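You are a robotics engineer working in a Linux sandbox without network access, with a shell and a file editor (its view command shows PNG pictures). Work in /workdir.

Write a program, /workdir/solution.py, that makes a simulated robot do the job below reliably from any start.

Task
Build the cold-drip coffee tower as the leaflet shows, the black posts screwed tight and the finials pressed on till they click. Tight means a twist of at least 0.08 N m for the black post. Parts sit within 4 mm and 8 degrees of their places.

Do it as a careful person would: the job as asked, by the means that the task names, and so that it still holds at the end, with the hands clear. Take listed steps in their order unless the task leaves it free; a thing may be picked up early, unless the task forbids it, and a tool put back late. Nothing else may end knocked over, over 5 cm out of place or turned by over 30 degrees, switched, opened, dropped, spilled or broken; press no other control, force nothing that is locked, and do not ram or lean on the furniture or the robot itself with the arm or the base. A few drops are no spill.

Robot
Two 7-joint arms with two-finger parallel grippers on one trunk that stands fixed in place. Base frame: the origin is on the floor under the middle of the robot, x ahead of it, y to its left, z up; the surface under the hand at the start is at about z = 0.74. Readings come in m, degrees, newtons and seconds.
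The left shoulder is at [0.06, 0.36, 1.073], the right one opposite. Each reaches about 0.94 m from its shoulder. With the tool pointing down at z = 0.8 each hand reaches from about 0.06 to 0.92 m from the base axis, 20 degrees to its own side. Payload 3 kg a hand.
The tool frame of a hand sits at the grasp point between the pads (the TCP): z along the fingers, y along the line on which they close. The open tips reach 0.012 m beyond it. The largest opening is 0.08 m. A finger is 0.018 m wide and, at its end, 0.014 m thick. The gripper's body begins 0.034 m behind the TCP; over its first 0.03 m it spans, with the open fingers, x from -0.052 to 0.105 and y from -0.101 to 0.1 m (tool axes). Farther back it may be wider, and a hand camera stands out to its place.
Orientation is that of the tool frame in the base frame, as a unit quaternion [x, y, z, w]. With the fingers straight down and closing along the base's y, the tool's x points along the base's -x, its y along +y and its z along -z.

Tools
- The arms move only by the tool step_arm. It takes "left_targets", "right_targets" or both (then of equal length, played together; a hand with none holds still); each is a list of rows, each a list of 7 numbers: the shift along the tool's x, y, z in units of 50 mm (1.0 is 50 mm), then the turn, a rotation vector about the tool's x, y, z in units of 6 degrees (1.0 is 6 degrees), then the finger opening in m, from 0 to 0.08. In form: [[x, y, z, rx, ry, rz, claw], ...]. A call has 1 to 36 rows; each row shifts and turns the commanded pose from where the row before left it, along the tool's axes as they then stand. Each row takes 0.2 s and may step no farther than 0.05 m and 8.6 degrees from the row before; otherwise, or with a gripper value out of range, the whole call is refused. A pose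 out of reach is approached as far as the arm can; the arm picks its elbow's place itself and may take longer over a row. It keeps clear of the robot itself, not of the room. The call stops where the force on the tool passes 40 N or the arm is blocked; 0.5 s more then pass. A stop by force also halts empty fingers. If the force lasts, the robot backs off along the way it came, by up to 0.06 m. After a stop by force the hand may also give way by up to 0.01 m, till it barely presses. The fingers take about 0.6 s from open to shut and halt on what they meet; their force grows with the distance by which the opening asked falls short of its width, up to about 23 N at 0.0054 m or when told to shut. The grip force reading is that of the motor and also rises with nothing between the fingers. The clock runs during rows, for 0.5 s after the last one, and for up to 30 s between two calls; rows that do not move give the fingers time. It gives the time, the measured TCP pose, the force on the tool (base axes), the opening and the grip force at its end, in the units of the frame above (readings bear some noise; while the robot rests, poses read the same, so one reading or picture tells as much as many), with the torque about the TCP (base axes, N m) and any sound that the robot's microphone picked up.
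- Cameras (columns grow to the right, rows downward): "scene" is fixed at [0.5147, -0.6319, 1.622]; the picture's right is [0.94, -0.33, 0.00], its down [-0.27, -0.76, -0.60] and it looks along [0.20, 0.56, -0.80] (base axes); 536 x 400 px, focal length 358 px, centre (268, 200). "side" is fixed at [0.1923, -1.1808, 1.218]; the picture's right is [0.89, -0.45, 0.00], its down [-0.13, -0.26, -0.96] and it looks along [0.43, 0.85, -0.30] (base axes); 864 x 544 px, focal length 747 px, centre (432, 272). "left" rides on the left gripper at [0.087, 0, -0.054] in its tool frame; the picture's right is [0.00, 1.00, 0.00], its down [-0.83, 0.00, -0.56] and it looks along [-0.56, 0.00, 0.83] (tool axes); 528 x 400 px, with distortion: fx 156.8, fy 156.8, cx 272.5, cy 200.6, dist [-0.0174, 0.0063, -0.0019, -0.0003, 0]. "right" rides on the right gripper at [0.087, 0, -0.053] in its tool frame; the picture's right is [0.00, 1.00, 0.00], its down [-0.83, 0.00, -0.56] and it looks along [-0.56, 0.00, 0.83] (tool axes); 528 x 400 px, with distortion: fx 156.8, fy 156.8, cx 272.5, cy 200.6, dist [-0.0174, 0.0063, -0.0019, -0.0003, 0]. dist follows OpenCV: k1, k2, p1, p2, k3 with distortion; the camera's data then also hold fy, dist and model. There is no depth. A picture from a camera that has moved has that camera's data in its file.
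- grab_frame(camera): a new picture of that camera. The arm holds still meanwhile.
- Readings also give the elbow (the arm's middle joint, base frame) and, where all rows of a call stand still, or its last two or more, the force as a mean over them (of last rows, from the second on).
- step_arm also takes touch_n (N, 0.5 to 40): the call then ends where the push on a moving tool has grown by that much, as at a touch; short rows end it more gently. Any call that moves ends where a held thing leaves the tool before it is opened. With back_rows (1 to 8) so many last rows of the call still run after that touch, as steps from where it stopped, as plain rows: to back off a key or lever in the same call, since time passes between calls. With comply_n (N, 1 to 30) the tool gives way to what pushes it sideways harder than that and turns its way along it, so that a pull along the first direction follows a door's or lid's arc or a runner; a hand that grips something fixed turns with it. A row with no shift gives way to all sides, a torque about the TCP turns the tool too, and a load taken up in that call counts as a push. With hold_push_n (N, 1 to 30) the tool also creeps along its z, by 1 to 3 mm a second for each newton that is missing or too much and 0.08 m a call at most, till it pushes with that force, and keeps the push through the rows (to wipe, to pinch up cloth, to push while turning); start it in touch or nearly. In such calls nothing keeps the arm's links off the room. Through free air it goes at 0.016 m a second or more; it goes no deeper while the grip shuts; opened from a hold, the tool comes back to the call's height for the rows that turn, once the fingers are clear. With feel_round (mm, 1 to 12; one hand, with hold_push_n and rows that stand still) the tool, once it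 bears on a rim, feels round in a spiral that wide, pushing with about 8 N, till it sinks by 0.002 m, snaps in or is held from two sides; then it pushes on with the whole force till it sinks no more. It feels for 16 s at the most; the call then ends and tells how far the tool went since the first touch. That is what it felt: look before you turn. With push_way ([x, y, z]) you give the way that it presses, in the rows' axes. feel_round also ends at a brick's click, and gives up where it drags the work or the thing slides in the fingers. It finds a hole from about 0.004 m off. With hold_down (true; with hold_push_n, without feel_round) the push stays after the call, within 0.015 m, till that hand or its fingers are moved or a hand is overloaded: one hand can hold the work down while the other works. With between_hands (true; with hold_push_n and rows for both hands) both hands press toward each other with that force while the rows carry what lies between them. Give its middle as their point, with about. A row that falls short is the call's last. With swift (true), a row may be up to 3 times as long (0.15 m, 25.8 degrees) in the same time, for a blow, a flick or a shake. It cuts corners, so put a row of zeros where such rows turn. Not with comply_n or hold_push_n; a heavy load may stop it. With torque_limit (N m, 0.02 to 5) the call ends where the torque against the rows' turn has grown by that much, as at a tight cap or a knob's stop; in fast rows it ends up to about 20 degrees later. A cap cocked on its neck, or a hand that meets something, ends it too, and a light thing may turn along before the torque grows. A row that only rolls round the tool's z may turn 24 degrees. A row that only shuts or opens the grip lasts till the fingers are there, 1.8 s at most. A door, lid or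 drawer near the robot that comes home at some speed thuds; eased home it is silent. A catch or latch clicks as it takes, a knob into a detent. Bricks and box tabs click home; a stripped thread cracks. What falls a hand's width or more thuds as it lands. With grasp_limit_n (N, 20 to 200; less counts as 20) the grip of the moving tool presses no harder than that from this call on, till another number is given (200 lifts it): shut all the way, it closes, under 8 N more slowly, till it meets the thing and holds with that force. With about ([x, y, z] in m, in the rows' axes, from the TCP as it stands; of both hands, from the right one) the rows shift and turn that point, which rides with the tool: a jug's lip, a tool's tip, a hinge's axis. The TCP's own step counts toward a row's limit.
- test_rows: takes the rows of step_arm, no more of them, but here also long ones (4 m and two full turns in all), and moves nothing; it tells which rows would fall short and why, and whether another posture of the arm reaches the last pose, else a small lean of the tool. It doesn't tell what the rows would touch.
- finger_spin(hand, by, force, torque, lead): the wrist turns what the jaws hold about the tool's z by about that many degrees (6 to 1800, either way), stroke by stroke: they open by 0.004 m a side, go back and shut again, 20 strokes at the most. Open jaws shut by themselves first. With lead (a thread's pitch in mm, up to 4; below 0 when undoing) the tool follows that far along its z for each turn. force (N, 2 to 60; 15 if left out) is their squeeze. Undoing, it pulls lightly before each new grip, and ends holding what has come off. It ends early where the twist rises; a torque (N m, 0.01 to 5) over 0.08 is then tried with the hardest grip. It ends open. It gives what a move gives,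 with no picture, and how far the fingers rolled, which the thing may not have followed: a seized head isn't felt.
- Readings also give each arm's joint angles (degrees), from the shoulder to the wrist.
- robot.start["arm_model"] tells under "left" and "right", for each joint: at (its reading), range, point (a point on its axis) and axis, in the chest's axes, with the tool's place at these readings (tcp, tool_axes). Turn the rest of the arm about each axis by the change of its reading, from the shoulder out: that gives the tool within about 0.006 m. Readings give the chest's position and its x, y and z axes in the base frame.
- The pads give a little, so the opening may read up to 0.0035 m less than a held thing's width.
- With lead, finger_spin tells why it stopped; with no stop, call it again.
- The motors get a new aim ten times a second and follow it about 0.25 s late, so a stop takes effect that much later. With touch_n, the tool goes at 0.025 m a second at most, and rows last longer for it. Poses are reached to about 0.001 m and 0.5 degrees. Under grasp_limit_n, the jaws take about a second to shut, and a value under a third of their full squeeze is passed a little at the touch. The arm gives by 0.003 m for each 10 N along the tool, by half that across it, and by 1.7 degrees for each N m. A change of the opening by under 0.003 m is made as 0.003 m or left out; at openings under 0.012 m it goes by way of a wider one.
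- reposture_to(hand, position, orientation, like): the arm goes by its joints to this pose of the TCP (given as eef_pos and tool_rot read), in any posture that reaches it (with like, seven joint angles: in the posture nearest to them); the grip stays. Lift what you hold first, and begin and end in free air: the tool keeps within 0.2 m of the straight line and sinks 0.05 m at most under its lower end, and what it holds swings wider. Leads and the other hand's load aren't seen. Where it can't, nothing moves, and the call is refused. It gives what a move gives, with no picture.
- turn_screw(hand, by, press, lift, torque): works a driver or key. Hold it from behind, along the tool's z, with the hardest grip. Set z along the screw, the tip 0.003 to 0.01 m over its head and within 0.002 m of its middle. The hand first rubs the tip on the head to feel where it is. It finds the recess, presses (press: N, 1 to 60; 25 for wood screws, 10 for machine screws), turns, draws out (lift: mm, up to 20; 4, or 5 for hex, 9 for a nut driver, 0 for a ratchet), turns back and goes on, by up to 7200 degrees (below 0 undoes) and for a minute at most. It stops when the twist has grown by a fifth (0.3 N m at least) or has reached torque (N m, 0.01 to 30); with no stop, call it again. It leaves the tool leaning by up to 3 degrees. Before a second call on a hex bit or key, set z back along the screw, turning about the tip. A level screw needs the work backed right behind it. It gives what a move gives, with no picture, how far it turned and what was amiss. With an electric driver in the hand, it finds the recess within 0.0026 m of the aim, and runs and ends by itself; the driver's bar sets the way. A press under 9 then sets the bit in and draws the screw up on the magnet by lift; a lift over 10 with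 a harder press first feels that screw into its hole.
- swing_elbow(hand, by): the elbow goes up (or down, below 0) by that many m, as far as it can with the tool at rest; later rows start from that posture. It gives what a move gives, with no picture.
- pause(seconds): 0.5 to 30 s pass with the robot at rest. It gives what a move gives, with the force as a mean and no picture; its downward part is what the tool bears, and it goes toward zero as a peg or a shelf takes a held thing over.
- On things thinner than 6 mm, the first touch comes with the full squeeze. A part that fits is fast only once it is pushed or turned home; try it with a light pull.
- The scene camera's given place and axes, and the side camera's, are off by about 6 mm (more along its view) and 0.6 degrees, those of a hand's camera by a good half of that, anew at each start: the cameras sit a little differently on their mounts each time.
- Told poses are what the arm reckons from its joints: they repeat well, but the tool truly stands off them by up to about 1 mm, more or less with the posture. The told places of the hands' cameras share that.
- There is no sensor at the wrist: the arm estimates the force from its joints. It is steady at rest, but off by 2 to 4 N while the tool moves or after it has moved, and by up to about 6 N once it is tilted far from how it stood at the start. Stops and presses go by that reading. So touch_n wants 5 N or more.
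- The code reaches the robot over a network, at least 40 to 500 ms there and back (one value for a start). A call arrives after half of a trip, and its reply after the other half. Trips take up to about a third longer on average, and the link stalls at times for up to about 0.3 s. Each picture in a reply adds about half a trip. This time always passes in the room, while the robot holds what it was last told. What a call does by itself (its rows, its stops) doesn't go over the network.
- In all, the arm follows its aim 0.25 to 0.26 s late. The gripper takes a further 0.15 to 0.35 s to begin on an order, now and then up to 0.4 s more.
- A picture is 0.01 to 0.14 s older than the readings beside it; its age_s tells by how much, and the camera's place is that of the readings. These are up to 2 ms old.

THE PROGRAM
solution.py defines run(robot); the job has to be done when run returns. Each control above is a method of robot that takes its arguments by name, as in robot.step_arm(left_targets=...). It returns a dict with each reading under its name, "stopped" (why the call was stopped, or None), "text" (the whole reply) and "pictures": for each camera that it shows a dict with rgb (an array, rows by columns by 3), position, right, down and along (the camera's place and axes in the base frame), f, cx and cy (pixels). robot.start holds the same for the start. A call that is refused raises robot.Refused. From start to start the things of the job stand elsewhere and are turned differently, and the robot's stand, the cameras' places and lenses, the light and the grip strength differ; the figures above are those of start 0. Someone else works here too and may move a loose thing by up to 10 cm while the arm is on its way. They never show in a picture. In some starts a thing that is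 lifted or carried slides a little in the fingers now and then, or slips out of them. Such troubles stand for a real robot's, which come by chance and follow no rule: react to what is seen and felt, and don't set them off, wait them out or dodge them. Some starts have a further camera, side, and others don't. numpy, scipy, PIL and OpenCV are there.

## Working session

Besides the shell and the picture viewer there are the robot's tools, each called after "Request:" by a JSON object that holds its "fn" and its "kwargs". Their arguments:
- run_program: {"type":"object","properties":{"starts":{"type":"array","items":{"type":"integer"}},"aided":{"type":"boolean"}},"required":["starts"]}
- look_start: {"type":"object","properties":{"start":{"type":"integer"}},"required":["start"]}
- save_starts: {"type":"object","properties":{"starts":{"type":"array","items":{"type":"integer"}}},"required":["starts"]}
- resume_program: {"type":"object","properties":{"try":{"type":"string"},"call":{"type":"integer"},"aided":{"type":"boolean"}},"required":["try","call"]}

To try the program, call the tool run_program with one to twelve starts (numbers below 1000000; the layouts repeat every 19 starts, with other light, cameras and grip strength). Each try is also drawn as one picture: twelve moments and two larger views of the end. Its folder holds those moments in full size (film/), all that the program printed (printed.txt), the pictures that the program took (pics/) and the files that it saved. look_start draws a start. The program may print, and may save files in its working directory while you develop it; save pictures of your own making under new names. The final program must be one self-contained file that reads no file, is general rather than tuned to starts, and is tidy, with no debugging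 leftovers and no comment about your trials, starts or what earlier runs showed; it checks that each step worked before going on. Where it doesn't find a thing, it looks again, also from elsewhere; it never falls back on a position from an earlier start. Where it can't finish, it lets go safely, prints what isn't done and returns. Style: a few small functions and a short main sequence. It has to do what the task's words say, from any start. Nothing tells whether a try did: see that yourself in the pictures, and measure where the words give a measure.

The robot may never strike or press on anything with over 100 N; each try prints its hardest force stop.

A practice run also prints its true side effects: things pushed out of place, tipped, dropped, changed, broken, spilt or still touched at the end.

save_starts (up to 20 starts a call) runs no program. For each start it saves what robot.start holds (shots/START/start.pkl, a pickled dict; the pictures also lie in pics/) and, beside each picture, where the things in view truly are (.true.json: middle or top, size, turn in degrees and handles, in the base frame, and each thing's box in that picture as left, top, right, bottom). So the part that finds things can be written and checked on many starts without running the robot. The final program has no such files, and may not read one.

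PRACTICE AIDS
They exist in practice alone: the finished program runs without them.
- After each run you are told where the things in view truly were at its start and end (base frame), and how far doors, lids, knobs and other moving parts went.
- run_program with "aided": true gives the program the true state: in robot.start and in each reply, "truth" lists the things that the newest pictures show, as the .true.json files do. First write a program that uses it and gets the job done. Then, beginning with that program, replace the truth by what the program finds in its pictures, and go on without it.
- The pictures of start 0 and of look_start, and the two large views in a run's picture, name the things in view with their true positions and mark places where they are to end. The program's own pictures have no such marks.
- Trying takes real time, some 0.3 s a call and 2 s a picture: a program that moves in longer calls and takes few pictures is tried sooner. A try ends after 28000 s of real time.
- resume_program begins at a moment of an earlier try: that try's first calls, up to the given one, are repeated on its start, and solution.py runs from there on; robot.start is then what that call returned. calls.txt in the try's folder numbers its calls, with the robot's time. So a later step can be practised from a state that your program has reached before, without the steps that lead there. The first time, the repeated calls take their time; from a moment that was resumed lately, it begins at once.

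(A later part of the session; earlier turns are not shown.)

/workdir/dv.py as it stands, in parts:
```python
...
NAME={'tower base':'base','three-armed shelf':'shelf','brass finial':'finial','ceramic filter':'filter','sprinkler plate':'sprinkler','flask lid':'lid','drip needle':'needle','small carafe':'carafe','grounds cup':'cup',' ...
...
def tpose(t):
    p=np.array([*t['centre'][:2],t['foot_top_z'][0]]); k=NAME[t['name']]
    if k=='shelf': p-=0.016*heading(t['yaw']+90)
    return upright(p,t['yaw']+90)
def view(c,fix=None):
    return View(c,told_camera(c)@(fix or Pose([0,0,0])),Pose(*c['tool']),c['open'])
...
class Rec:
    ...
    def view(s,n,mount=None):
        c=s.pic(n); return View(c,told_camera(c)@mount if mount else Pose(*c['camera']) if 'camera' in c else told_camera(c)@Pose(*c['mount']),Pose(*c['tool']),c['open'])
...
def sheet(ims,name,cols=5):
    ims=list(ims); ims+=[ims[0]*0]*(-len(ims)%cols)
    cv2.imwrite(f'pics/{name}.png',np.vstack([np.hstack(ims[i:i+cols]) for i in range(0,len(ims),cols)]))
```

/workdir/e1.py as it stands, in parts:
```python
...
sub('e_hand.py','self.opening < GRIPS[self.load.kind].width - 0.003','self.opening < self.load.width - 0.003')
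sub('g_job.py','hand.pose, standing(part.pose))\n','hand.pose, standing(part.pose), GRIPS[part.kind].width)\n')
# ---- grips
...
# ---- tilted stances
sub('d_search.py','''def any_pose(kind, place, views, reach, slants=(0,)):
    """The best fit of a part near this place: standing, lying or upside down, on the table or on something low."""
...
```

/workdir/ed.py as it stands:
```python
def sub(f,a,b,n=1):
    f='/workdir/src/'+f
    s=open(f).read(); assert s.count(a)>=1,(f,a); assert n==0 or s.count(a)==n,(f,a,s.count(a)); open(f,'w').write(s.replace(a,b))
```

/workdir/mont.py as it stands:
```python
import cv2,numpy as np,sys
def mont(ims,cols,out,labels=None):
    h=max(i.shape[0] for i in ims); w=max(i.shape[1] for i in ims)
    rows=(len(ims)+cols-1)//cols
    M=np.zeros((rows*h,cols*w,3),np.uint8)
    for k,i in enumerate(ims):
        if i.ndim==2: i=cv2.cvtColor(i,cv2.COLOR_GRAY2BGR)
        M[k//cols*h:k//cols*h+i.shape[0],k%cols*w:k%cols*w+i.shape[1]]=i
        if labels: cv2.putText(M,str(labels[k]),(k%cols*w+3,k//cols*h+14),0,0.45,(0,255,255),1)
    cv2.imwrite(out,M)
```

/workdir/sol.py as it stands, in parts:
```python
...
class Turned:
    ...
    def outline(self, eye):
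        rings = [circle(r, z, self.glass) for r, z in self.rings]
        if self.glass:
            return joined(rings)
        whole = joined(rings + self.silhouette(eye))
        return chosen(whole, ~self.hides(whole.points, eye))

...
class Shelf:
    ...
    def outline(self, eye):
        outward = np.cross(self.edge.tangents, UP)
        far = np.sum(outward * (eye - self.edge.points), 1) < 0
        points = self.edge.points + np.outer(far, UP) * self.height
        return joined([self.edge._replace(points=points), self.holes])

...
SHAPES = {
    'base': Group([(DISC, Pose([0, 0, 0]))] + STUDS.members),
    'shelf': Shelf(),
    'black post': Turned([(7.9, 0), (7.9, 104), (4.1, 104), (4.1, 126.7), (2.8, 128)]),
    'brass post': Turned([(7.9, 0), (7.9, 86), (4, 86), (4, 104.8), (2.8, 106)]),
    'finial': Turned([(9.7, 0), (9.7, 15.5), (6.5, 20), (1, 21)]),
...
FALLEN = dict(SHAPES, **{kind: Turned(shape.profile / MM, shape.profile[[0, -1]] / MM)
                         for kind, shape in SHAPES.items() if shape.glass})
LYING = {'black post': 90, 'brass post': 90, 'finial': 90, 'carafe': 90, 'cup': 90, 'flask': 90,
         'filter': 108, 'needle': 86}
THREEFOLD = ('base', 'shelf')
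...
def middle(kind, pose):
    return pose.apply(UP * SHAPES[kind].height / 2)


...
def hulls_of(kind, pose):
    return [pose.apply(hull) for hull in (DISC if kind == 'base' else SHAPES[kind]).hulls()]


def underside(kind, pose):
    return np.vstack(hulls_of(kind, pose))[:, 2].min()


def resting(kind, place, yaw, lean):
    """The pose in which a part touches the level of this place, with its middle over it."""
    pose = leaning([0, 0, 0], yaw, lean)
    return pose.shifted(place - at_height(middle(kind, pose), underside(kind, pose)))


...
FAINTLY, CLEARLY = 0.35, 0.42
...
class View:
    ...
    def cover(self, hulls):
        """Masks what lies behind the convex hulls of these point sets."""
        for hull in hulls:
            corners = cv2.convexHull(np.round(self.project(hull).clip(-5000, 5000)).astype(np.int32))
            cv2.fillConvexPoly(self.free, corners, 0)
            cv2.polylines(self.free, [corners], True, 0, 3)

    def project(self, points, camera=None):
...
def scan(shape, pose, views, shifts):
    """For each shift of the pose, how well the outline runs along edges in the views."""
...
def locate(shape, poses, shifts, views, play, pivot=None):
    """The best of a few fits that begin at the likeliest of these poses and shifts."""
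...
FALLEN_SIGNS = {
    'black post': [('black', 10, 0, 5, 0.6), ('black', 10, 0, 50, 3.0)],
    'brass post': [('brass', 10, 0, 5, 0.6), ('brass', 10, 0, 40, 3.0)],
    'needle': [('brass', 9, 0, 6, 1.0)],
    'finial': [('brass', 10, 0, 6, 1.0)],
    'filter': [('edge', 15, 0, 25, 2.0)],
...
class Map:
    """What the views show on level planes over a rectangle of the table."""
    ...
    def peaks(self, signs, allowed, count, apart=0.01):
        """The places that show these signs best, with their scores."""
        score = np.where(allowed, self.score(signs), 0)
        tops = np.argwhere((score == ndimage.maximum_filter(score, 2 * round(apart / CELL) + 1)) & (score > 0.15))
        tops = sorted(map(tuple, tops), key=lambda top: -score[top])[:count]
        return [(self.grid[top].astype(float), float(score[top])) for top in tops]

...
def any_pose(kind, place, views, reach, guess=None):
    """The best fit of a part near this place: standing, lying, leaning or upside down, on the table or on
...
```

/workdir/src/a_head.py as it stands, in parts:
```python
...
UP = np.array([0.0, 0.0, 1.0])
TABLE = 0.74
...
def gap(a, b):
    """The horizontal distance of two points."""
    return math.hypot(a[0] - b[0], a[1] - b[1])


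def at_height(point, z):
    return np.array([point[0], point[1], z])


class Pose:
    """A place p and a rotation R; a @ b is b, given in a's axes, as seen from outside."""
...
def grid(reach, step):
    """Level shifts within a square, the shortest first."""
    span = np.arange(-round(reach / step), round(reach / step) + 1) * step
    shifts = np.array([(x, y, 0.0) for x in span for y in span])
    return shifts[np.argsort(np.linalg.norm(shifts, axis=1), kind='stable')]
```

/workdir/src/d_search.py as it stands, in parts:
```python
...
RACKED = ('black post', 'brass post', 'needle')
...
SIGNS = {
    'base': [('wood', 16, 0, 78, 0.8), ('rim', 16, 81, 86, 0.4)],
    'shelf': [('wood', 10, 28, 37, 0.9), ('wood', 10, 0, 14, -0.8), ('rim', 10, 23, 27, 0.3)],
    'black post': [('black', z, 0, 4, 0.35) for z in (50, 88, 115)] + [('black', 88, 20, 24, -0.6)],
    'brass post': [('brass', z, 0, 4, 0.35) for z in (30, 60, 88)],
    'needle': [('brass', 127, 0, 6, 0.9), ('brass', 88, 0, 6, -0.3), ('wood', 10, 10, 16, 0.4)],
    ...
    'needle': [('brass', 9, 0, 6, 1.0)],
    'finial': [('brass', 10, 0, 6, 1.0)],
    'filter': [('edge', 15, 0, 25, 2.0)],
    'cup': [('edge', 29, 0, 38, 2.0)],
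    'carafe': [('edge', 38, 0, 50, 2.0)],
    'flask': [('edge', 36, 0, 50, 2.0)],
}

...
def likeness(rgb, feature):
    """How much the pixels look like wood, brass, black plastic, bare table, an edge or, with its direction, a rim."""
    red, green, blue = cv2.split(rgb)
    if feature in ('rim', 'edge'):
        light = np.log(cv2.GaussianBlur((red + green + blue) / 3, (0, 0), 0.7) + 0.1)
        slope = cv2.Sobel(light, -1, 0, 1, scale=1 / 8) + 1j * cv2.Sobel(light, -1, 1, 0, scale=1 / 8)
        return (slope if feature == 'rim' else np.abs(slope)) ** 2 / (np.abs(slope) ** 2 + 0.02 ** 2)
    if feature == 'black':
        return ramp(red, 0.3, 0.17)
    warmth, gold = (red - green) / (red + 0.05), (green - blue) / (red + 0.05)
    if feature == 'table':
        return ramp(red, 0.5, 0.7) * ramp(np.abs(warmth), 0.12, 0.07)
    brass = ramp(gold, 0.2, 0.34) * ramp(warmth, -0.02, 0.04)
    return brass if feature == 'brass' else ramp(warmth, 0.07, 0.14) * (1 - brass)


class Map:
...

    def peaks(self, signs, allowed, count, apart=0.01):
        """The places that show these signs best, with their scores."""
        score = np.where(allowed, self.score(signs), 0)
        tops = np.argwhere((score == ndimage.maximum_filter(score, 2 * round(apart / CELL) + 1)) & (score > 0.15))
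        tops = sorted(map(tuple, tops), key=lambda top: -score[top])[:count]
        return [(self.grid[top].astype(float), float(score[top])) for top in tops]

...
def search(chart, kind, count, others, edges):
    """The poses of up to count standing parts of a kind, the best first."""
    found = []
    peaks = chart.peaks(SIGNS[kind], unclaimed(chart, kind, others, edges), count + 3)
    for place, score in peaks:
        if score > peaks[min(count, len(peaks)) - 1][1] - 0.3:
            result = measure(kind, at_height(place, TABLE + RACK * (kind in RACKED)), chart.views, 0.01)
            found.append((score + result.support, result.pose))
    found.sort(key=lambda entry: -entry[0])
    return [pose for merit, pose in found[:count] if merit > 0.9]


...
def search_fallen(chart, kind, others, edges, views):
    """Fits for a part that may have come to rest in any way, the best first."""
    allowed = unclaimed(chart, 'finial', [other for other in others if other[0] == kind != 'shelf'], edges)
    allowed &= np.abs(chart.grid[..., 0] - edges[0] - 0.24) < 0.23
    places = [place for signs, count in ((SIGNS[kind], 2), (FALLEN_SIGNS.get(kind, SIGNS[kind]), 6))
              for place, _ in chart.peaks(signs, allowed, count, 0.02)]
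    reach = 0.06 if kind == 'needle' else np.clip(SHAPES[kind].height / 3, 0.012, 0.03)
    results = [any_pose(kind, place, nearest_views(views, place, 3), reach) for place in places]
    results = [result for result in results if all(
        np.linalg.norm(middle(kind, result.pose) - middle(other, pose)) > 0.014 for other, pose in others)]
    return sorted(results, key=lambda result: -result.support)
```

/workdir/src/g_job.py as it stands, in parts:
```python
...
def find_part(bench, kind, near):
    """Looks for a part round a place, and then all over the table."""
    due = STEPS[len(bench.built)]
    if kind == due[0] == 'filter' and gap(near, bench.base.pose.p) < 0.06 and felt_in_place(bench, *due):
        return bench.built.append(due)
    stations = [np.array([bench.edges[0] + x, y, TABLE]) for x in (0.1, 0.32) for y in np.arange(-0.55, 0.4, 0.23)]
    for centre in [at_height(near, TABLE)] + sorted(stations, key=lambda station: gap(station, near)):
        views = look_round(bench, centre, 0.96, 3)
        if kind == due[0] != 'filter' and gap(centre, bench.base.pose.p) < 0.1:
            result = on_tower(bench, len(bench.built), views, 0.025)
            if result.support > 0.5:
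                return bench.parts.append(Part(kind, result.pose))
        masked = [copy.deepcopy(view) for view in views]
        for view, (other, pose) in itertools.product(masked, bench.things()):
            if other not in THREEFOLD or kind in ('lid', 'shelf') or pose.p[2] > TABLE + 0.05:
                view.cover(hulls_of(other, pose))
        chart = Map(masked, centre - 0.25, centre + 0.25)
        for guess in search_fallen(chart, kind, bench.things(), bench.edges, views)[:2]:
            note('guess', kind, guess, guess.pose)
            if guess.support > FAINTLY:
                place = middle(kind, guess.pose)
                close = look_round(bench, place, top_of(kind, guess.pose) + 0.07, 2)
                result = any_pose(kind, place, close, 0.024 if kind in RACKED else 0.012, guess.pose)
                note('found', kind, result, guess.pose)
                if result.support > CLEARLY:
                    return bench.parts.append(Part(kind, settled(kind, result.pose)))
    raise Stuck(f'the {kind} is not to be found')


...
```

```bash
cd /workdir && cat > t40.py <<'EOF'
# rerun any_pose at the true place on recorded close looks
from dv import *
import sys,glob,os
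for run in sys.argv[1:]:
    R=Rec(run)
    for f in R.fits:
        if f[1] not in('found','guess') or f[2]=='base': continue
        n=f[0]; T=[t for t in R.pics[n]['truth'] if NAME.get(t['name'])==f[2]]
        if not T: continue
        t=min(T,key=lambda t:gap(t['centre'],middle(f[2],f[4])))
        if gap(t['centre'],middle(f[2],f[4]))>0.06: continue
        vs=[R.view(k) for k in range(n-(1 if f[1]=='found' else 2),n+1)]
        t0=time.time(); r=any_pose(f[2],np.array(t['centre'])+[.004,-.003,0],vs,0.012,f[3] if f[1]=='found' else None)
        print(run[-3:],n,f[1],f[2],'was %.2f lean %.0f'%(f[5],f[4].lean),'| now %.2f lean %.0f true %s'%(r.support,r.pose.lean,t['tilt']),(middle(f[2],r.pose)-t['centre'])*1e3,'%.1fs'%(time.time()-t0))
EOF
OMP_NUM_THREADS=1 python t40.py 015_start126 015_start118 015_start129 015_start128 015_start127 015_start114
```

```text
126 39 guess carafe was 0.32 lean 94 | now 0.76 lean 25 true 25 [-0.56  0.13  0.15] 1.1s
126 55 guess carafe was 0.24 lean 91 | now 0.71 lean 25 true 25 [-0.98 -1.89  0.36] 1.0s
118 49 guess carafe was 0.37 lean 89 | now 0.73 lean 89 true 90 [ 0.62  1.78 -0.48] 0.8s
118 51 found carafe was 0.31 lean 91 | now 0.54 lean 89 true 90 [ 3.64 -0.51 -2.79] 0.7s
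118 59 guess carafe was 0.64 lean 91 | now 0.63 lean 91 true 90 [ 0.08  0.36 -0.72] 1.0s
118 61 found carafe was 0.59 lean 89 | now 0.59 lean 89 true 90 [ 0.54  0.13 -0.52] 0.7s
118 66 guess carafe was 0.63 lean 89 | now 0.63 lean 89 true 90 [ 0.81 -0.97 -0.45] 1.0s
118 68 found carafe was 0.59 lean 90 | now 0.58 lean 89 true 90 [-0.49 -0.77 -0.27] 0.8s
118 78 guess shelf was 0.81 lean 10 | now 0.81 lean 10 true 11 [16.05 -5.85  2.08] 0.3s
118 80 found shelf was 0.44 lean 2 | now 0.78 lean 11 true 11 [15.78 -6.03  1.92] 0.3s
118 92 guess shelf was 0.78 lean 10 | now 0.78 lean 10 true 11 [14.99 -7.08  1.97] 0.4s
118 94 found shelf was 0.46 lean 3 | now 0.77 lean 11 true 11 [14.78 -6.85  1.97] 0.2s
118 111 guess filter was 0.76 lean 2 | now 0.76 lean 2 true 0 [ 0.32  0.98 -0.17] 1.4s
118 113 found filter was 0.70 lean 0 | now 0.70 lean 0 true 0 [ 0.35  0.46 -0.14] 0.9s
118 122 guess brass post was 0.66 lean 0 | now 0.66 lean 0 true 0 [0.87 0.87 0.05] 0.5s
118 124 found brass post was 0.74 lean 0 | now 0.74 lean 0 true 0 [0.98 0.68 0.01] 1.5s
118 155 guess flask was 0.85 lean 0 | now 0.85 lean 0 true 0 [ 0.36 -0.52 -1.14] 0.9s
118 157 found flask was 0.78 lean 0 | now 0.78 lean 0 true 0 [-0.08 -0.4  -0.94] 0.7s
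118 167 guess needle was 0.72 lean 87 | now 0.72 lean 87 true 87 [ 0.72  0.34 -0.64] 0.6s
118 169 found needle was 0.63 lean 88 | now 0.63 lean 88 true 87 [0.35 0.68 1.  ] 1.6s
118 173 guess needle was 0.51 lean 85 | now 0.55 lean 87 true 87 [ 1.48  1.38 -0.92] 0.6s
118 175 found needle was 0.57 lean 86 | now 0.55 lean 86 true 87 [ 1.15  1.2  -0.29] 1.6s
129 23 guess black post was 0.85 lean 0 | now 0.85 lean 0 true 0 [-0.34 -0.34 -0.08] 0.6s
129 25 found black post was 0.88 lean 0 | now 0.88 lean 0 true 0 [-0.35 -0.09 -0.27] 1.8s
129 50 guess sprinkler was 0.61 lean 176 | now 0.61 lean 176 true 180 [ 1.24  0.43 -1.68] 0.5s
129 52 found sprinkler was 0.51 lean 177 | now 0.51 lean 176 true 180 [ 0.59 -0.76 -1.05] 0.3s
128 45 guess filter was 0.64 lean 0 | now 0.64 lean 0 true 0 [ 0.3  -0.07 -1.  ] 1.3s
128 47 found filter was 0.62 lean 1 | now 0.62 lean 1 true 0 [-0.08  0.09 -0.79] 1.0s
128 56 guess brass post was 0.89 lean 90 | now 0.89 lean 90 true 90 [0.26 0.16 0.83] 0.7s
128 58 found brass post was 0.74 lean 90 | now 0.74 lean 90 true 90 [0.26 0.38 0.59] 1.8s
128 93 guess needle was 0.54 lean 86 | now 0.49 lean 84 true 87 [-0.56  0.78 -3.41] 0.7s
128 95 found needle was 0.74 lean 87 | now 0.74 lean 87 true 87 [-0.29  0.16  0.22] 2.0s
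127 38 guess cup was 0.85 lean 0 | now 0.85 lean 0 true 0 [-0.03 -0.57 -1.62] 1.1s
127 40 found cup was 0.83 lean 0 | now 0.83 lean 0 true 0 [-0.18 -0.75 -1.66] 0.9s
127 65 guess finial was 0.56 lean 1 | now 0.55 lean 1 true 0 [ 0.3  -0.09  0.47] 0.8s
127 67 found finial was 0.89 lean 1 | now 0.88 lean 1 true 0 [0.34 0.21 0.35] 0.5s
127 80 guess flask was 0.81 lean 0 | now 0.81 lean 0 true 0 [-0.21  0.21 -1.37] 1.1s
127 87 guess flask was 0.78 lean 0 | now 0.78 lean 0 true 0 [ 0.25 -0.54 -0.88] 1.0s
127 89 found flask was 0.76 lean 0 | now 0.76 lean 0 true 0 [ 0.52 -0.11 -1.63] 0.7s
114 35 guess carafe was 0.73 lean 0 | now 0.73 lean 0 true 0 [ 0.84  1.29 -0.28] 1.0s
114 37 found carafe was 0.70 lean 0 | now 0.70 lean 0 true 0 [ 0.7   0.94 -1.13] 0.7s
114 41 guess carafe was 0.75 lean 0 | now 0.75 lean 0 true 0 [0.08 1.08 0.26] 1.0s
114 43 found carafe was 0.71 lean 0 | now 0.71 lean 0 true 0 [ 0.04  0.32 -1.02] 0.7s
114 79 guess finial was 0.75 lean 2 | now 0.75 lean 1 true 99 [-1.05  1.34  0.59] 0.7s
114 81 found finial was 0.63 lean 90 | now 0.63 lean 90 true 99 [-0.03  0.53 -0.76] 0.5s
114 107 guess lid was 0.96 lean 1 | now 0.96 lean 1 true 0 [1.26 0.81 0.14] 0.5s
114 109 found lid was 0.86 lean 1 | now 0.86 lean 1 true 0 [ 0.98  0.55 -1.05] 0.4s
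114 116 guess needle was 0.61 lean 88 | now 0.73 lean 93 true 94 [ 1.08  1.58 -0.91] 0.7s
114 118 found needle was 0.64 lean 89 | now 0.64 lean 89 true 94 [ 1.44 -1.03 -4.48] 2.0s
```

```bash
cd /workdir && cat > t41.py <<'EOF'
# wide scan for fallen colourless parts
from dv import *
import sys,glob,os,copy
def things_of(T,skip):
    return [(NAME[t['name']],tpose(t) if NAME[t['name']] in THREEFOLD else Pose(tpose(t).p)) for t in T if t is not skip and t['name'] in NAME and t['tilt']<5]
def wide(kind,centre,views,step=.004):
    shifts=grid(.2,step); place=at_height(centre,TABLE); out=[]
    poses=[resting(kind,place,yaw,LYING[kind]) for yaw in range(0,360,10)]
    sc=[]
    for p in poses:
        sc.append(scan(FALLEN[kind],p,views,shifts))
    sc=np.array(sc).max(0); res=[]
    for _ in range(6):
        i=sc.argmax(); res.append((place+shifts[i],sc[i])); sc[np.linalg.norm(shifts-shifts[i],axis=1)<.025]=-1
    return res
cases=[]
R=Rec('015_start118')
for n in (35,42,49,56,59): cases.append((R,'carafe',range(n-2,n+1),[t for t in R.pics[61]['truth'] if t['name']=='small carafe'][0],R.pics[n]['truth']))
for s in range(100,110):
    R=Rec(f'012_start{s}')
    for d in R.R['drops']:
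        t=d['truth']
        if isinstance(t,dict) and d['kind'] in('filter','cup','carafe','flask') and 60<t['tilt']<130: cases.append((R,d['kind'],range(d['pics'][0],d['pics'][0]+3),t,R.pics[d['pics'][0]+2]['truth']))
for R,kind,ns,t,T in cases:
    vs=[R.view(k) for k in ns]; ms=[copy.deepcopy(v) for v in vs]
    th=[x for x in things_of(T,None) if x[0]!=kind]
    for v in ms:
        for o,p in th:
            if o not in THREEFOLD or p.p[2]>TABLE+.05: v.cover(hulls_of(o,p))
    c=np.mean([v.tool.p for v in vs],0); t0=time.time()
    r=wide(kind,c,ms); t1=time.time()-t0
    ch=Map(ms,c-.25,c+.25); pk=ch.peaks(FALLEN_SIGNS[kind],np.ones(ch.grid.shape[:2],bool),6,.02)
    print(kind,list(ns),'off %.0f'%(gap(c,t['centre'])*1e3),'%.1fs'%t1,'scan',['%.0f:%.2f'%(gap(p,t['centre'])*1e3,s) for p,s in r],'edge',['%.0f'%(gap(p,t['centre'])*1e3) for p,s in pk])
EOF
OMP_NUM_THREADS=1 python t41.py
```

```text
carafe [33, 34, 35] off 82 7.1s scan ['1:0.38', '33:0.23', '137:0.23', '146:0.21', '87:0.20', '113:0.20'] edge ['161', '279', '266', '131', '148', '148']
carafe [40, 41, 42] off 65 5.8s scan ['1:0.43', '174:0.24', '120:0.22', '160:0.22', '33:0.22', '190:0.20'] edge ['142', '265', '137', '142', '161', '262']
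carafe [47, 48, 49] off 250 6.9s scan ['188:0.25', '183:0.23', '209:0.20', '270:0.19', '260:0.19', '146:0.19'] edge ['177', '268', '265', '415', '38', '344']
carafe [54, 55, 56] off 291 6.3s scan ['200:0.28', '311:0.27', '213:0.22', '305:0.22', '208:0.22', '397:0.22'] edge ['275', '323', '295', '458', '502', '165']
carafe [57, 58, 59] off 172 6.7s scan ['218:0.31', '203:0.26', '2:0.26', '194:0.20', '152:0.20', '178:0.20'] edge ['211', '202', '38', '217', '118', '178']
carafe [30, 31, 32] off 93 7.6s scan ['4:0.31', '90:0.23', '84:0.21', '85:0.19', '74:0.19', '146:0.18'] edge ['11', '105', '178', '145', '147', '213']
filter [42, 43, 44] off 33 9.1s scan ['1:0.37', '199:0.26', '172:0.25', '144:0.24', '68:0.24', '199:0.22'] edge ['113', '134', '224', '257', '214', '191']
filter [17, 18, 19] off 67 7.0s scan ['1:0.30', '119:0.26', '134:0.25', '203:0.20', '260:0.20', '64:0.19'] edge ['126', '83', '154', '7', '191', '285']
cup [17, 18, 19] off 219 6.5s scan ['14:0.22', '120:0.17', '357:0.13', '129:0.13', '389:0.11', '328:0.11'] edge ['6', '354', '271', '121', '242', '334']
filter [23, 24, 25] off 87 6.7s scan ['1:0.29', '250:0.25', '324:0.22', '147:0.21', '253:0.21', '162:0.21'] edge ['187', '32', '19', '292', '395', '311']
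flask [29, 30, 31] off 143 6.3s scan ['14:0.29', '135:0.17', '74:0.15', '133:0.14', '18:0.14', '154:0.13'] edge ['1', '374', '185', '142', '220', '162']
carafe [35, 36, 37] off 273 7.6s scan ['385:0.27', '466:0.22', '403:0.20', '530:0.19', '448:0.19', '377:0.18'] edge ['200', '362', '451', '235', '411', '56']
carafe [27, 28, 29] off 84 6.6s scan ['2:0.26', '55:0.25', '194:0.23', '214:0.23', '78:0.22', '65:0.20'] edge ['169', '10', '233', '124', '273', '168']
flask [49, 50, 51] off 123 7.1s scan ['1:0.28', '108:0.16', '309:0.16', '25:0.14', '25:0.13', '106:0.12'] edge ['7', '87', '135', '265', '111', '187']
flask [15, 16, 17] off 131 7.4s scan ['2:0.30', '177:0.15', '27:0.13', '205:0.12', '91:0.12', '204:0.12'] edge ['4', '183', '393', '259', '144', '144']
cup [27, 28, 29] off 98 6.7s scan ['6:0.29', '54:0.19', '63:0.19', '212:0.18', '229:0.17', '167:0.16'] edge ['194', '213', '109', '18', '365', '143']
cup [17, 18, 19] off 162 6.3s scan ['71:0.20', '253:0.20', '11:0.20', '260:0.17', '134:0.16', '246:0.14'] edge ['31', '55', '249', '245', '228', '262']
flask [41, 42, 43] off 97 6.6s scan ['3:0.31', '29:0.13', '23:0.11', '266:0.11', '207:0.10', '23:0.09'] edge ['8', '142', '299', '298', '270', '267']
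flask [11, 12, 13] off 122 8.6s scan ['3:0.26', '238:0.15', '151:0.15', '81:0.14', '246:0.14', '215:0.13'] edge ['223', '13', '226', '230', '129', '132']
filter [23, 24, 25] off 220 9.3s scan ['151:0.25', '289:0.24', '233:0.23', '275:0.23', '103:0.23', '315:0.22'] edge ['305', '330', '116', '216', '102', '262']
cup [29, 30, 31] off 146 5.8s scan ['3:0.28', '141:0.18', '123:0.17', '274:0.16', '266:0.16', '296:0.12'] edge ['136', '2', '269', '282', '278', '287']
carafe [46, 47, 48] off 90 6.3s scan ['3:0.31', '88:0.24', '86:0.23', '166:0.22', '93:0.22', '130:0.20'] edge ['63', '9', '183', '129', '240', '306']
cup [11, 12, 13] off 123 6.5s scan ['189:0.33', '95:0.26', '3:0.24', '137:0.20', '65:0.19', '261:0.19'] edge ['95', '181', '8', '259', '329', '294']
filter [17, 18, 19] off 103 8.4s scan ['58:0.24', '2:0.24', '87:0.23', '70:0.23', '98:0.17', '296:0.16'] edge ['72', '386', '304', '23', '245', '357']
carafe [29, 30, 31] off 87 5.9s scan ['5:0.29', '83:0.23', '268:0.21', '263:0.20', '243:0.14', '20:0.14'] edge ['247', '61', '277', '253', '267', '17']
```

```bash
cd /workdir && cat > e2.py <<'EOF'
from ed import sub
sub('d_search.py','''    'finial': [('brass', 10, 0, 6, 1.0)],
    'filter': [('edge', 15, 0, 25, 2.0)],
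    'cup': [('edge', 29, 0, 38, 2.0)],
    'carafe': [('edge', 38, 0, 50, 2.0)],
    'flask': [('edge', 36, 0, 50, 2.0)],
}''','''    'finial': [('brass', 10, 0, 6, 1.0)],
}''')
sub('d_search.py','''    """How much the pixels look like wood, brass, black plastic, bare table, an edge or, with its direction, a rim."""''','''    """How much the pixels look like wood, brass, black plastic, bare table or, with its direction, a rim."""''')
sub('d_search.py',"    if feature in ('rim', 'edge'):\n","    if feature == 'rim':\n")
sub('d_search.py',"return (slope if feature == 'rim' else np.abs(slope)) ** 2 / (","return slope ** 2 / (")
sub('d_search.py','''    def peaks(self, signs, allowed, count, apart=0.01):
        """The places that show these signs best, with their scores."""
        score = np.where(allowed, self.score(signs), 0)
''','''    def lying_score(self, kind):
        """How well each place shows a lying part, by its colour or else by its outline."""
        if kind in FALLEN_SIGNS:
            return self.score(FALLEN_SIGNS[kind])
        spots, centre = self.grid[::2, ::2], self.grid.mean((0, 1))
        scores = [scan(FALLEN[kind], resting(kind, at_height(centre, TABLE), yaw, LYING[kind]), self.views,
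                       spots.reshape(-1, 3) - centre) for yaw in range(0, 360, 10)]
        return cv2.resize(np.max(scores, 0).reshape(spots.shape[:2]), self.grid.shape[1::-1])

    def peaks(self, score, allowed, count, apart=0.01):
        """The places with the best scores, and these scores."""
        score = np.where(allowed, score, 0)
''')
sub('d_search.py',"peaks = chart.peaks(SIGNS[kind], unclaimed","peaks = chart.peaks(chart.score(SIGNS[kind]), unclaimed")
sub('d_search.py','''    places = [place for signs, count in ((SIGNS[kind], 2), (FALLEN_SIGNS.get(kind, SIGNS[kind]), 6))
              for place, _ in chart.peaks(signs, allowed, count, 0.02)]
    reach = 0.06 if kind == 'needle' else np.clip(SHAPES[kind].height / 3, 0.012, 0.03)
''','''    scores = [chart.score(SIGNS[kind])] + ([chart.lying_score(kind)] if kind in LYING else [])
    places = [place for score in scores for place, _ in chart.peaks(score, allowed, 9 // len(scores), 0.02)]
    reach = 0.06 if kind == 'needle' else 0.03 if kind in RACKED else 0.015
''')
sub('g_job.py',"Map(masked, centre - 0.25, centre + 0.25)","Map(masked, centre - 0.22, centre + 0.22)")
EOF
python e2.py && sh build.sh && cat > t42.py <<'EOF'
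# search_fallen end to end on recorded wide looks
from dv import *
import sys,glob,os,copy
def things_of(T):
    return [(NAME[t['name']],tpose(t) if NAME[t['name']] in THREEFOLD else Pose(tpose(t).p)) for t in T if t['name'] in NAME and t['tilt']<5]
cases=[]
R=Rec('015_start118'); cases.append((R,'carafe',range(33,36),[t for t in R.pics[61]['truth'] if t['name']=='small carafe'][0],R.pics[35]['truth']))
cases.append((R,'filter',range(102,105),[t for t in R.pics[113]['truth'] if t['name']=='ceramic filter'][0],R.pics[104]['truth']))
R=Rec('015_start126'); cases.append((R,'carafe',range(30,33),[t for t in R.pics[39]['truth'] if t['name']=='small carafe'][0],R.pics[32]['truth']))
for s in range(100,110):
    R=Rec(f'012_start{s}')
    for d in R.R['drops']:
        t=d['truth']
        if isinstance(t,dict): cases.append((R,d['kind'],range(d['pics'][0],d['pics'][0]+3),t,R.pics[d['pics'][0]+2]['truth']))
k=int(sys.argv[1]); ok=0;n=0
for R,kind,ns,t,T in cases[k::2]:
    vs=[R.view(k) for k in ns]; ms=[copy.deepcopy(v) for v in vs]
    th=[x for x in things_of(T) if gap(x[1].p,t['centre'])>.02]
    for v in ms:
        for o,p in th:
            if o not in THREEFOLD or kind in('lid','shelf') or p.p[2]>TABLE+.05: v.cover(hulls_of(o,p))
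    c=np.mean([v.tool.p for v in vs],0); t0=time.time()
    r=search_fallen(Map(ms,c-.22,c+.22),kind,th,(t['centre'][0]-.2,-.8,.6),vs); n+=1
    good=r and gap(middle(kind,r[0].pose),t['centre'])<(.02 if kind=='shelf' else .008) and r[0].support>FAINTLY; ok+=bool(good)
    if not good or ns[0] in(33,102,30): print(kind,ns[0],'tilt',t['tilt'],'off %.0f'%(gap(c,t['centre'])*1e3),'%.0fs'%(time.time()-t0),['%.0f:%.2f:%.0f'%(gap(middle(kind,x.pose),t['centre'])*1e3,x.support,x.pose.lean) for x in r[:4]],flush=True)
print(ok,'of',n)
EOF
(OMP_NUM_THREADS=1 timeout 560 python t42.py 0 > o0.txt 2>&1 &  OMP_NUM_THREADS=1 timeout 560 python t42.py 1 > o1.txt 2>&1; wait); cat o0.txt o1.txt
```

```text
carafe 33 tilt 90 off 82 18s ['2:0.63:89', '2:0.63:89', '85:0.40:89', '34:0.39:91']
carafe 30 tilt 25 off 24 17s ['1:0.64:25', '1:0.64:25', '176:0.35:89', '107:0.29:90']
carafe 30 tilt 92 off 93 18s ['2:0.56:89', '146:0.39:90', '92:0.34:89', '79:0.32:91']
black post 54 tilt 90 off 203 6s ['271:0.87:0', '271:0.87:0', '271:0.87:0', '88:0.79:90']
finial 11 tilt 85 off 65 5s ['79:0.80:1', '79:0.80:1', '133:0.76:1', '133:0.76:1']
carafe 35 tilt 90 off 273 17s ['377:0.38:90', '382:0.35:91', '228:0.17:89', '204:0.14:93']
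black post 51 tilt 82 off 205 8s ['254:0.85:0', '5:0.56:91', '7:0.56:91', '249:0.38:90']
black post 55 tilt 90 off 49 7s ['106:0.88:0', '1:0.85:90', '1:0.85:90', '219:0.34:89']
brass post 67 tilt 104 off 193 5s ['220:0.71:90', '220:0.71:90', '15:0.54:89', '16:0.52:87']
black post 35 tilt 0 off 106 7s ['144:0.86:0', '144:0.86:0', '144:0.86:0', '1:0.75:0']
cup 27 tilt 69 off 98 19s ['231:0.41:85', '3:0.41:79', '3:0.40:79', '233:0.27:180']
black post 63 tilt 90 off 142 6s ['178:0.89:0', '178:0.89:0', '2:0.86:90', '206:0.32:95']
black post 56 tilt 102 off 40 6s ['53:0.92:0', '53:0.92:0', '1:0.85:102', '293:0.55:90']
finial 35 tilt 0 off 136 4s ['89:0.95:0', '89:0.95:0', '172:0.89:1', '172:0.89:1']
black post 53 tilt 0 off 153 6s ['229:0.95:97', '229:0.95:97', '1:0.90:0', '155:0.90:0']
brass post 65 tilt 101 off 58 5s ['223:0.71:90', '3:0.69:93', '185:0.60:0', '185:0.60:0']
33 of 46
filter 102 tilt 0 off 17 23s ['0:0.74:0', '124:0.45:1', '121:0.42:4', '131:0.39:2']
black post 48 tilt 90 off 226 7s ['247:0.89:0', '247:0.89:0', '1:0.82:90', '66:0.44:87']
black post 54 tilt 90 off 289 6s ['312:0.90:0', '312:0.90:0', '281:0.39:89', '304:0.36:90']
brass post 58 tilt 102 off 106 3s ['21:0.55:78', '107:0.54:0', '88:0.51:87', '4:0.51:90']
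cup 33 tilt 180 off 85 16s ['1:0.54:179', '1:0.53:179', '61:0.35:180', '209:0.13:94']
black post 57 tilt 90 off 49 7s ['104:0.93:0', '2:0.76:90', '2:0.76:90', '2:0.76:90']
black post 61 tilt 90 off 159 7s ['175:0.93:90', '278:0.86:0', '194:0.74:90', '1:0.64:89']
brass post 53 tilt 90 off 70 3s ['96:0.83:91', '96:0.83:91', '1:0.70:91', '1:0.69:91']
sprinkler 33 tilt 180 off 6 4s ['2:0.64:4', '227:0.58:178', '221:0.22:179', '215:0.12:179']
filter 23 tilt 108 off 220 26s ['108:0.29:107', '61:0.28:107', '84:0.27:105', '233:0.25:109']
black post 52 tilt 90 off 242 7s ['167:0.39:91', '165:0.37:90', '334:0.36:89', '121:0.35:89']
37 of 45
```

```bash
cd /workdir && cat src/xexp2.py | head -45 | cut -c1-200; python - <<'EOF'
from dv import *
import collections
D=collections.defaultdict(list)
for s in range(100,110):
    R=Rec(f'012_start{s}')
    for d in R.R['drops']:
        t=d['truth']; D[d['kind']].append('%s'%(t['tilt'] if isinstance(t,dict) else '?')+('@%.0f'%(d['height']*1e3) if 'height' in d else ''))
print(d.keys())
for k,v in D.items(): print(k,v)
EOF
```

```text
def _run(robot):
    bench=Bench(robot); rng=np.random.default_rng(int(robot.start['right_eef_pos'][0]*1e4)+int(robot.start['pictures']['scene']['rgb'].sum())%1000)
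    def things(): return [Part(NAME[t['name']],tpose(t) if NAME[t['name']] in THREEFOLD else Pose(tpose(t).p)) for t in robot.truth if t['name'] in NAME]
    P=things(); bench.base=[p for p in P if p.kind=='base'][0]; bench.parts=[p for p in P if p is not bench.base]
    bl=sorted(bench.of_kind('black post'),key=lambda p:p.pose.p[0]); bench.holders=[(*(2*bl[1].pose.p-bl[0].pose.p)[:2],.008,.88)]
    bench.walls=max(p.pose.p[0] for p in P)+.04,.55
    calibrate(bench,bench.right,'base',bench.base.pose); calibrate(bench,bench.left,'shelf',min(bench.of_kind('shelf'),key=lambda p:p.pose.p[0]).pose)
    REC['drops']=[]
    def true(kind,near):
        c=[t for t in robot.truth if NAME.get(t['name'])==kind]
        return min(c,key=lambda t:gap(t['centre'],near)) if c else None
    order=[p for p in bench.parts if p.kind!='shelf']; rng.shuffle(order)
    for part in sorted(order,key=lambda p:(p.kind in LEFT_HANDED,p.kind=='brass post')):
      try:
        hand=bench.hand_for(part.kind); g=GRIPS[part.kind]
        plan=plan_carry(hand,part,None,bench.room([part]),0,[0])
        if plan.cost>2: continue
        hand.claw=min(OPEN,g.width+.02); travel(bench,hand,plan.take.shifted(UP*(SHAPES[part.kind].height-g.height+.03))); hand.look()
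        t=true(part.kind,part.pose.p)
        if t is None or gap(tpose(t).p,part.pose.p)>.008 or t['tilt']>2: print('not there',part.kind,t and (t['centre'],t['tilt'])); continue
        before=list(robot.truth)
        tool=plan.take.shifted(at_height(tpose(t).p-part.pose.p,0))
        if hand.move(tool,step=.01,touch_n=10): hand.rise(.1); continue
        hand.grip(0); hand.move(tool.shifted(UP*.03),step=.015)
        h=rng.uniform(.06,.24); way=unit(at_height(bench.base.pose.p-tool.p,0)); side=rng.random()<.35
        if side: h=max(h,.16)
        top=hand.drawn_in(tool.shifted(UP*h+way*side*rng.uniform(.02,.15)).nudged([0,0,0,*rng.normal(0,3,2),0]))
        hand.move(tool.shifted(UP*.04),top); hand.claw=OPEN
        hand.move(hand.drawn_in(top.shifted(way*.1 if side else UP*.06)),step=.025 if side else .015)
        bench.parts.remove(part); n0=len(REC['pics'])
        for twist in (-130,-20,90):
            travel(bench,hand,hand.drawn_in(hand.facing(at_height(part.pose.p,.97),twist))); hand.look()
        c=[t for t in robot.truth if NAME.get(t['name'])==part.kind and not any(b['name']==t['name'] and np.allclose(b['centre'],t['centre'],atol=.003) for b in before)]
        t=c[0] if c else None
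        print('DROP',part.kind,'h %.0f side %d'%(h*1e3,side),t and ('moved %.0f tilt %s z %s'%(gap(t['centre'],part.pose.p)*1e3,t['tilt'],t['foot_top_z'])),hand.heard,'pics',n0); hand.heard=''
        if t and t['centre'][2]>.7:
            for twist in (-70,20):
                travel(bench,hand,hand.drawn_in(hand.facing(at_height(t['centre'],.91),twist))); hand.look()
            bench.parts.append(Part(part.kind,Pose([*t['centre'][:2],t['foot_top_z'][1]-SHAPES[part.kind].height])))
        REC['drops'].append(dict(kind=part.kind,origin=part.pose.p,truth=t,pics=(n0,len(REC['pics'])),all=list(robot.truth)))
      except Trouble as e:
        print('trouble',e); hand.claw=OPEN; hand.move(hand.drawn_in(hand.pose.shifted(UP*.1)))
        if part in bench.parts: pass
      if abs(hand.joints[2])>30: park(bench,hand)
dict_keys(['kind', 'origin', 'truth', 'pics', 'all'])
finial ['0', '85', '?', '?', '?', '0', '?', '?', '0']
needle ['87', '87', '87', '87', '87', '?', '87', '87', '?']
cup ['180', '90', '180', '?', '69', '90', '90', '90']
carafe ['92', '90', '0', '85', '?', '5', '90', '90']
flask ['0', '0', '90', '50', '90', '93', '90', '90', '0']
filter ['108', '108', '108', '0', '0', '0', '0', '108', '108']
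black post ['90', '90', '0', '90', '90', '82', '90', '90', '90', '0', '97', '?', '90', '0', '90', '90', '102', '97', '0']
brass post ['99', '?', '90', '90', '102', '90', '105', '104', '90', '90', '90', '99', '90', '90', '90', '101']
lid ['0', '0', '7', '0', '0', '?', '0', '0']
sprinkler ['0', '180', '180', '156', '0', '?']
```

```bash
cd /workdir && cat > t43.py <<'EOF'
from dv import *
ims=[]; C=[]
for s in range(100,110):
    R=Rec(f'012_start{s}')
    for d in R.R['drops']:
        t=d['truth']
        if isinstance(t,dict) and d['kind']=='sprinkler' and d['pics'][1]-d['pics'][0]>4: C.append((R,range(d['pics'][1]-2,d['pics'][1]),t))
R=Rec('015_start129'); C.append((R,(51,52),[t for t in R.pics[52]['truth'] if 'sprink' in t['name']][0]))
for R,ns,t in C:
    vs=[R.view(k) for k in ns]; pl=at_height(t['centre'],TABLE)
    rs=[locate(SHAPES['sprinkler'],[resting('sprinkler',pl,0,l)],np.vstack([grid(.006,.0015)+UP*z for z in(0,.012,.02)]),vs,[.002,.002,.002,3,3,3]) for l in (0,180)]
    print(t['tilt'],t['centre'],['%.2f lean %.0f z %.1f'%(r.support,r.pose.lean,(underside('sprinkler',r.pose)-TABLE)*1e3) for r in rs])
    for v in vs[:2]:
        c=v.project(np.array(t['centre'])).astype(int); im=v.picture['rgb'][max(0,c[1]-45):c[1]+45,c[0]-45:c[0]+45,::-1]; im=cv2.resize((255*(im/255)**.7).astype(np.uint8),(300,300),interpolation=cv2.INTER_CUBIC); cv2.putText(im,str(t['tilt']),(4,20),0,.7,(255,255,0),2); ims.append(im)
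sheet(ims,'a',6)
EOF
python t43.py
```

```text
0 [0.594, -0.103, 0.747] ['0.68 lean 0 z -0.1', '0.49 lean 178 z -1.4']
180 [0.479, -0.075, 0.747] ['0.54 lean 1 z -1.7', '0.65 lean 177 z -1.0']
180 [0.548, -0.295, 0.747] ['0.63 lean 2 z -1.9', '0.60 lean 178 z -1.2']
156 [0.505, -0.112, 0.758] ['0.52 lean 1 z -0.2', '0.52 lean 179 z 1.3']
0 [0.789, -0.346, 0.747] ['0.63 lean 0 z 0.5', '0.52 lean 179 z 2.0']
180 [0.74, -0.105, 0.747] ['0.47 lean 2 z -3.2', '0.51 lean 176 z -3.6']
```

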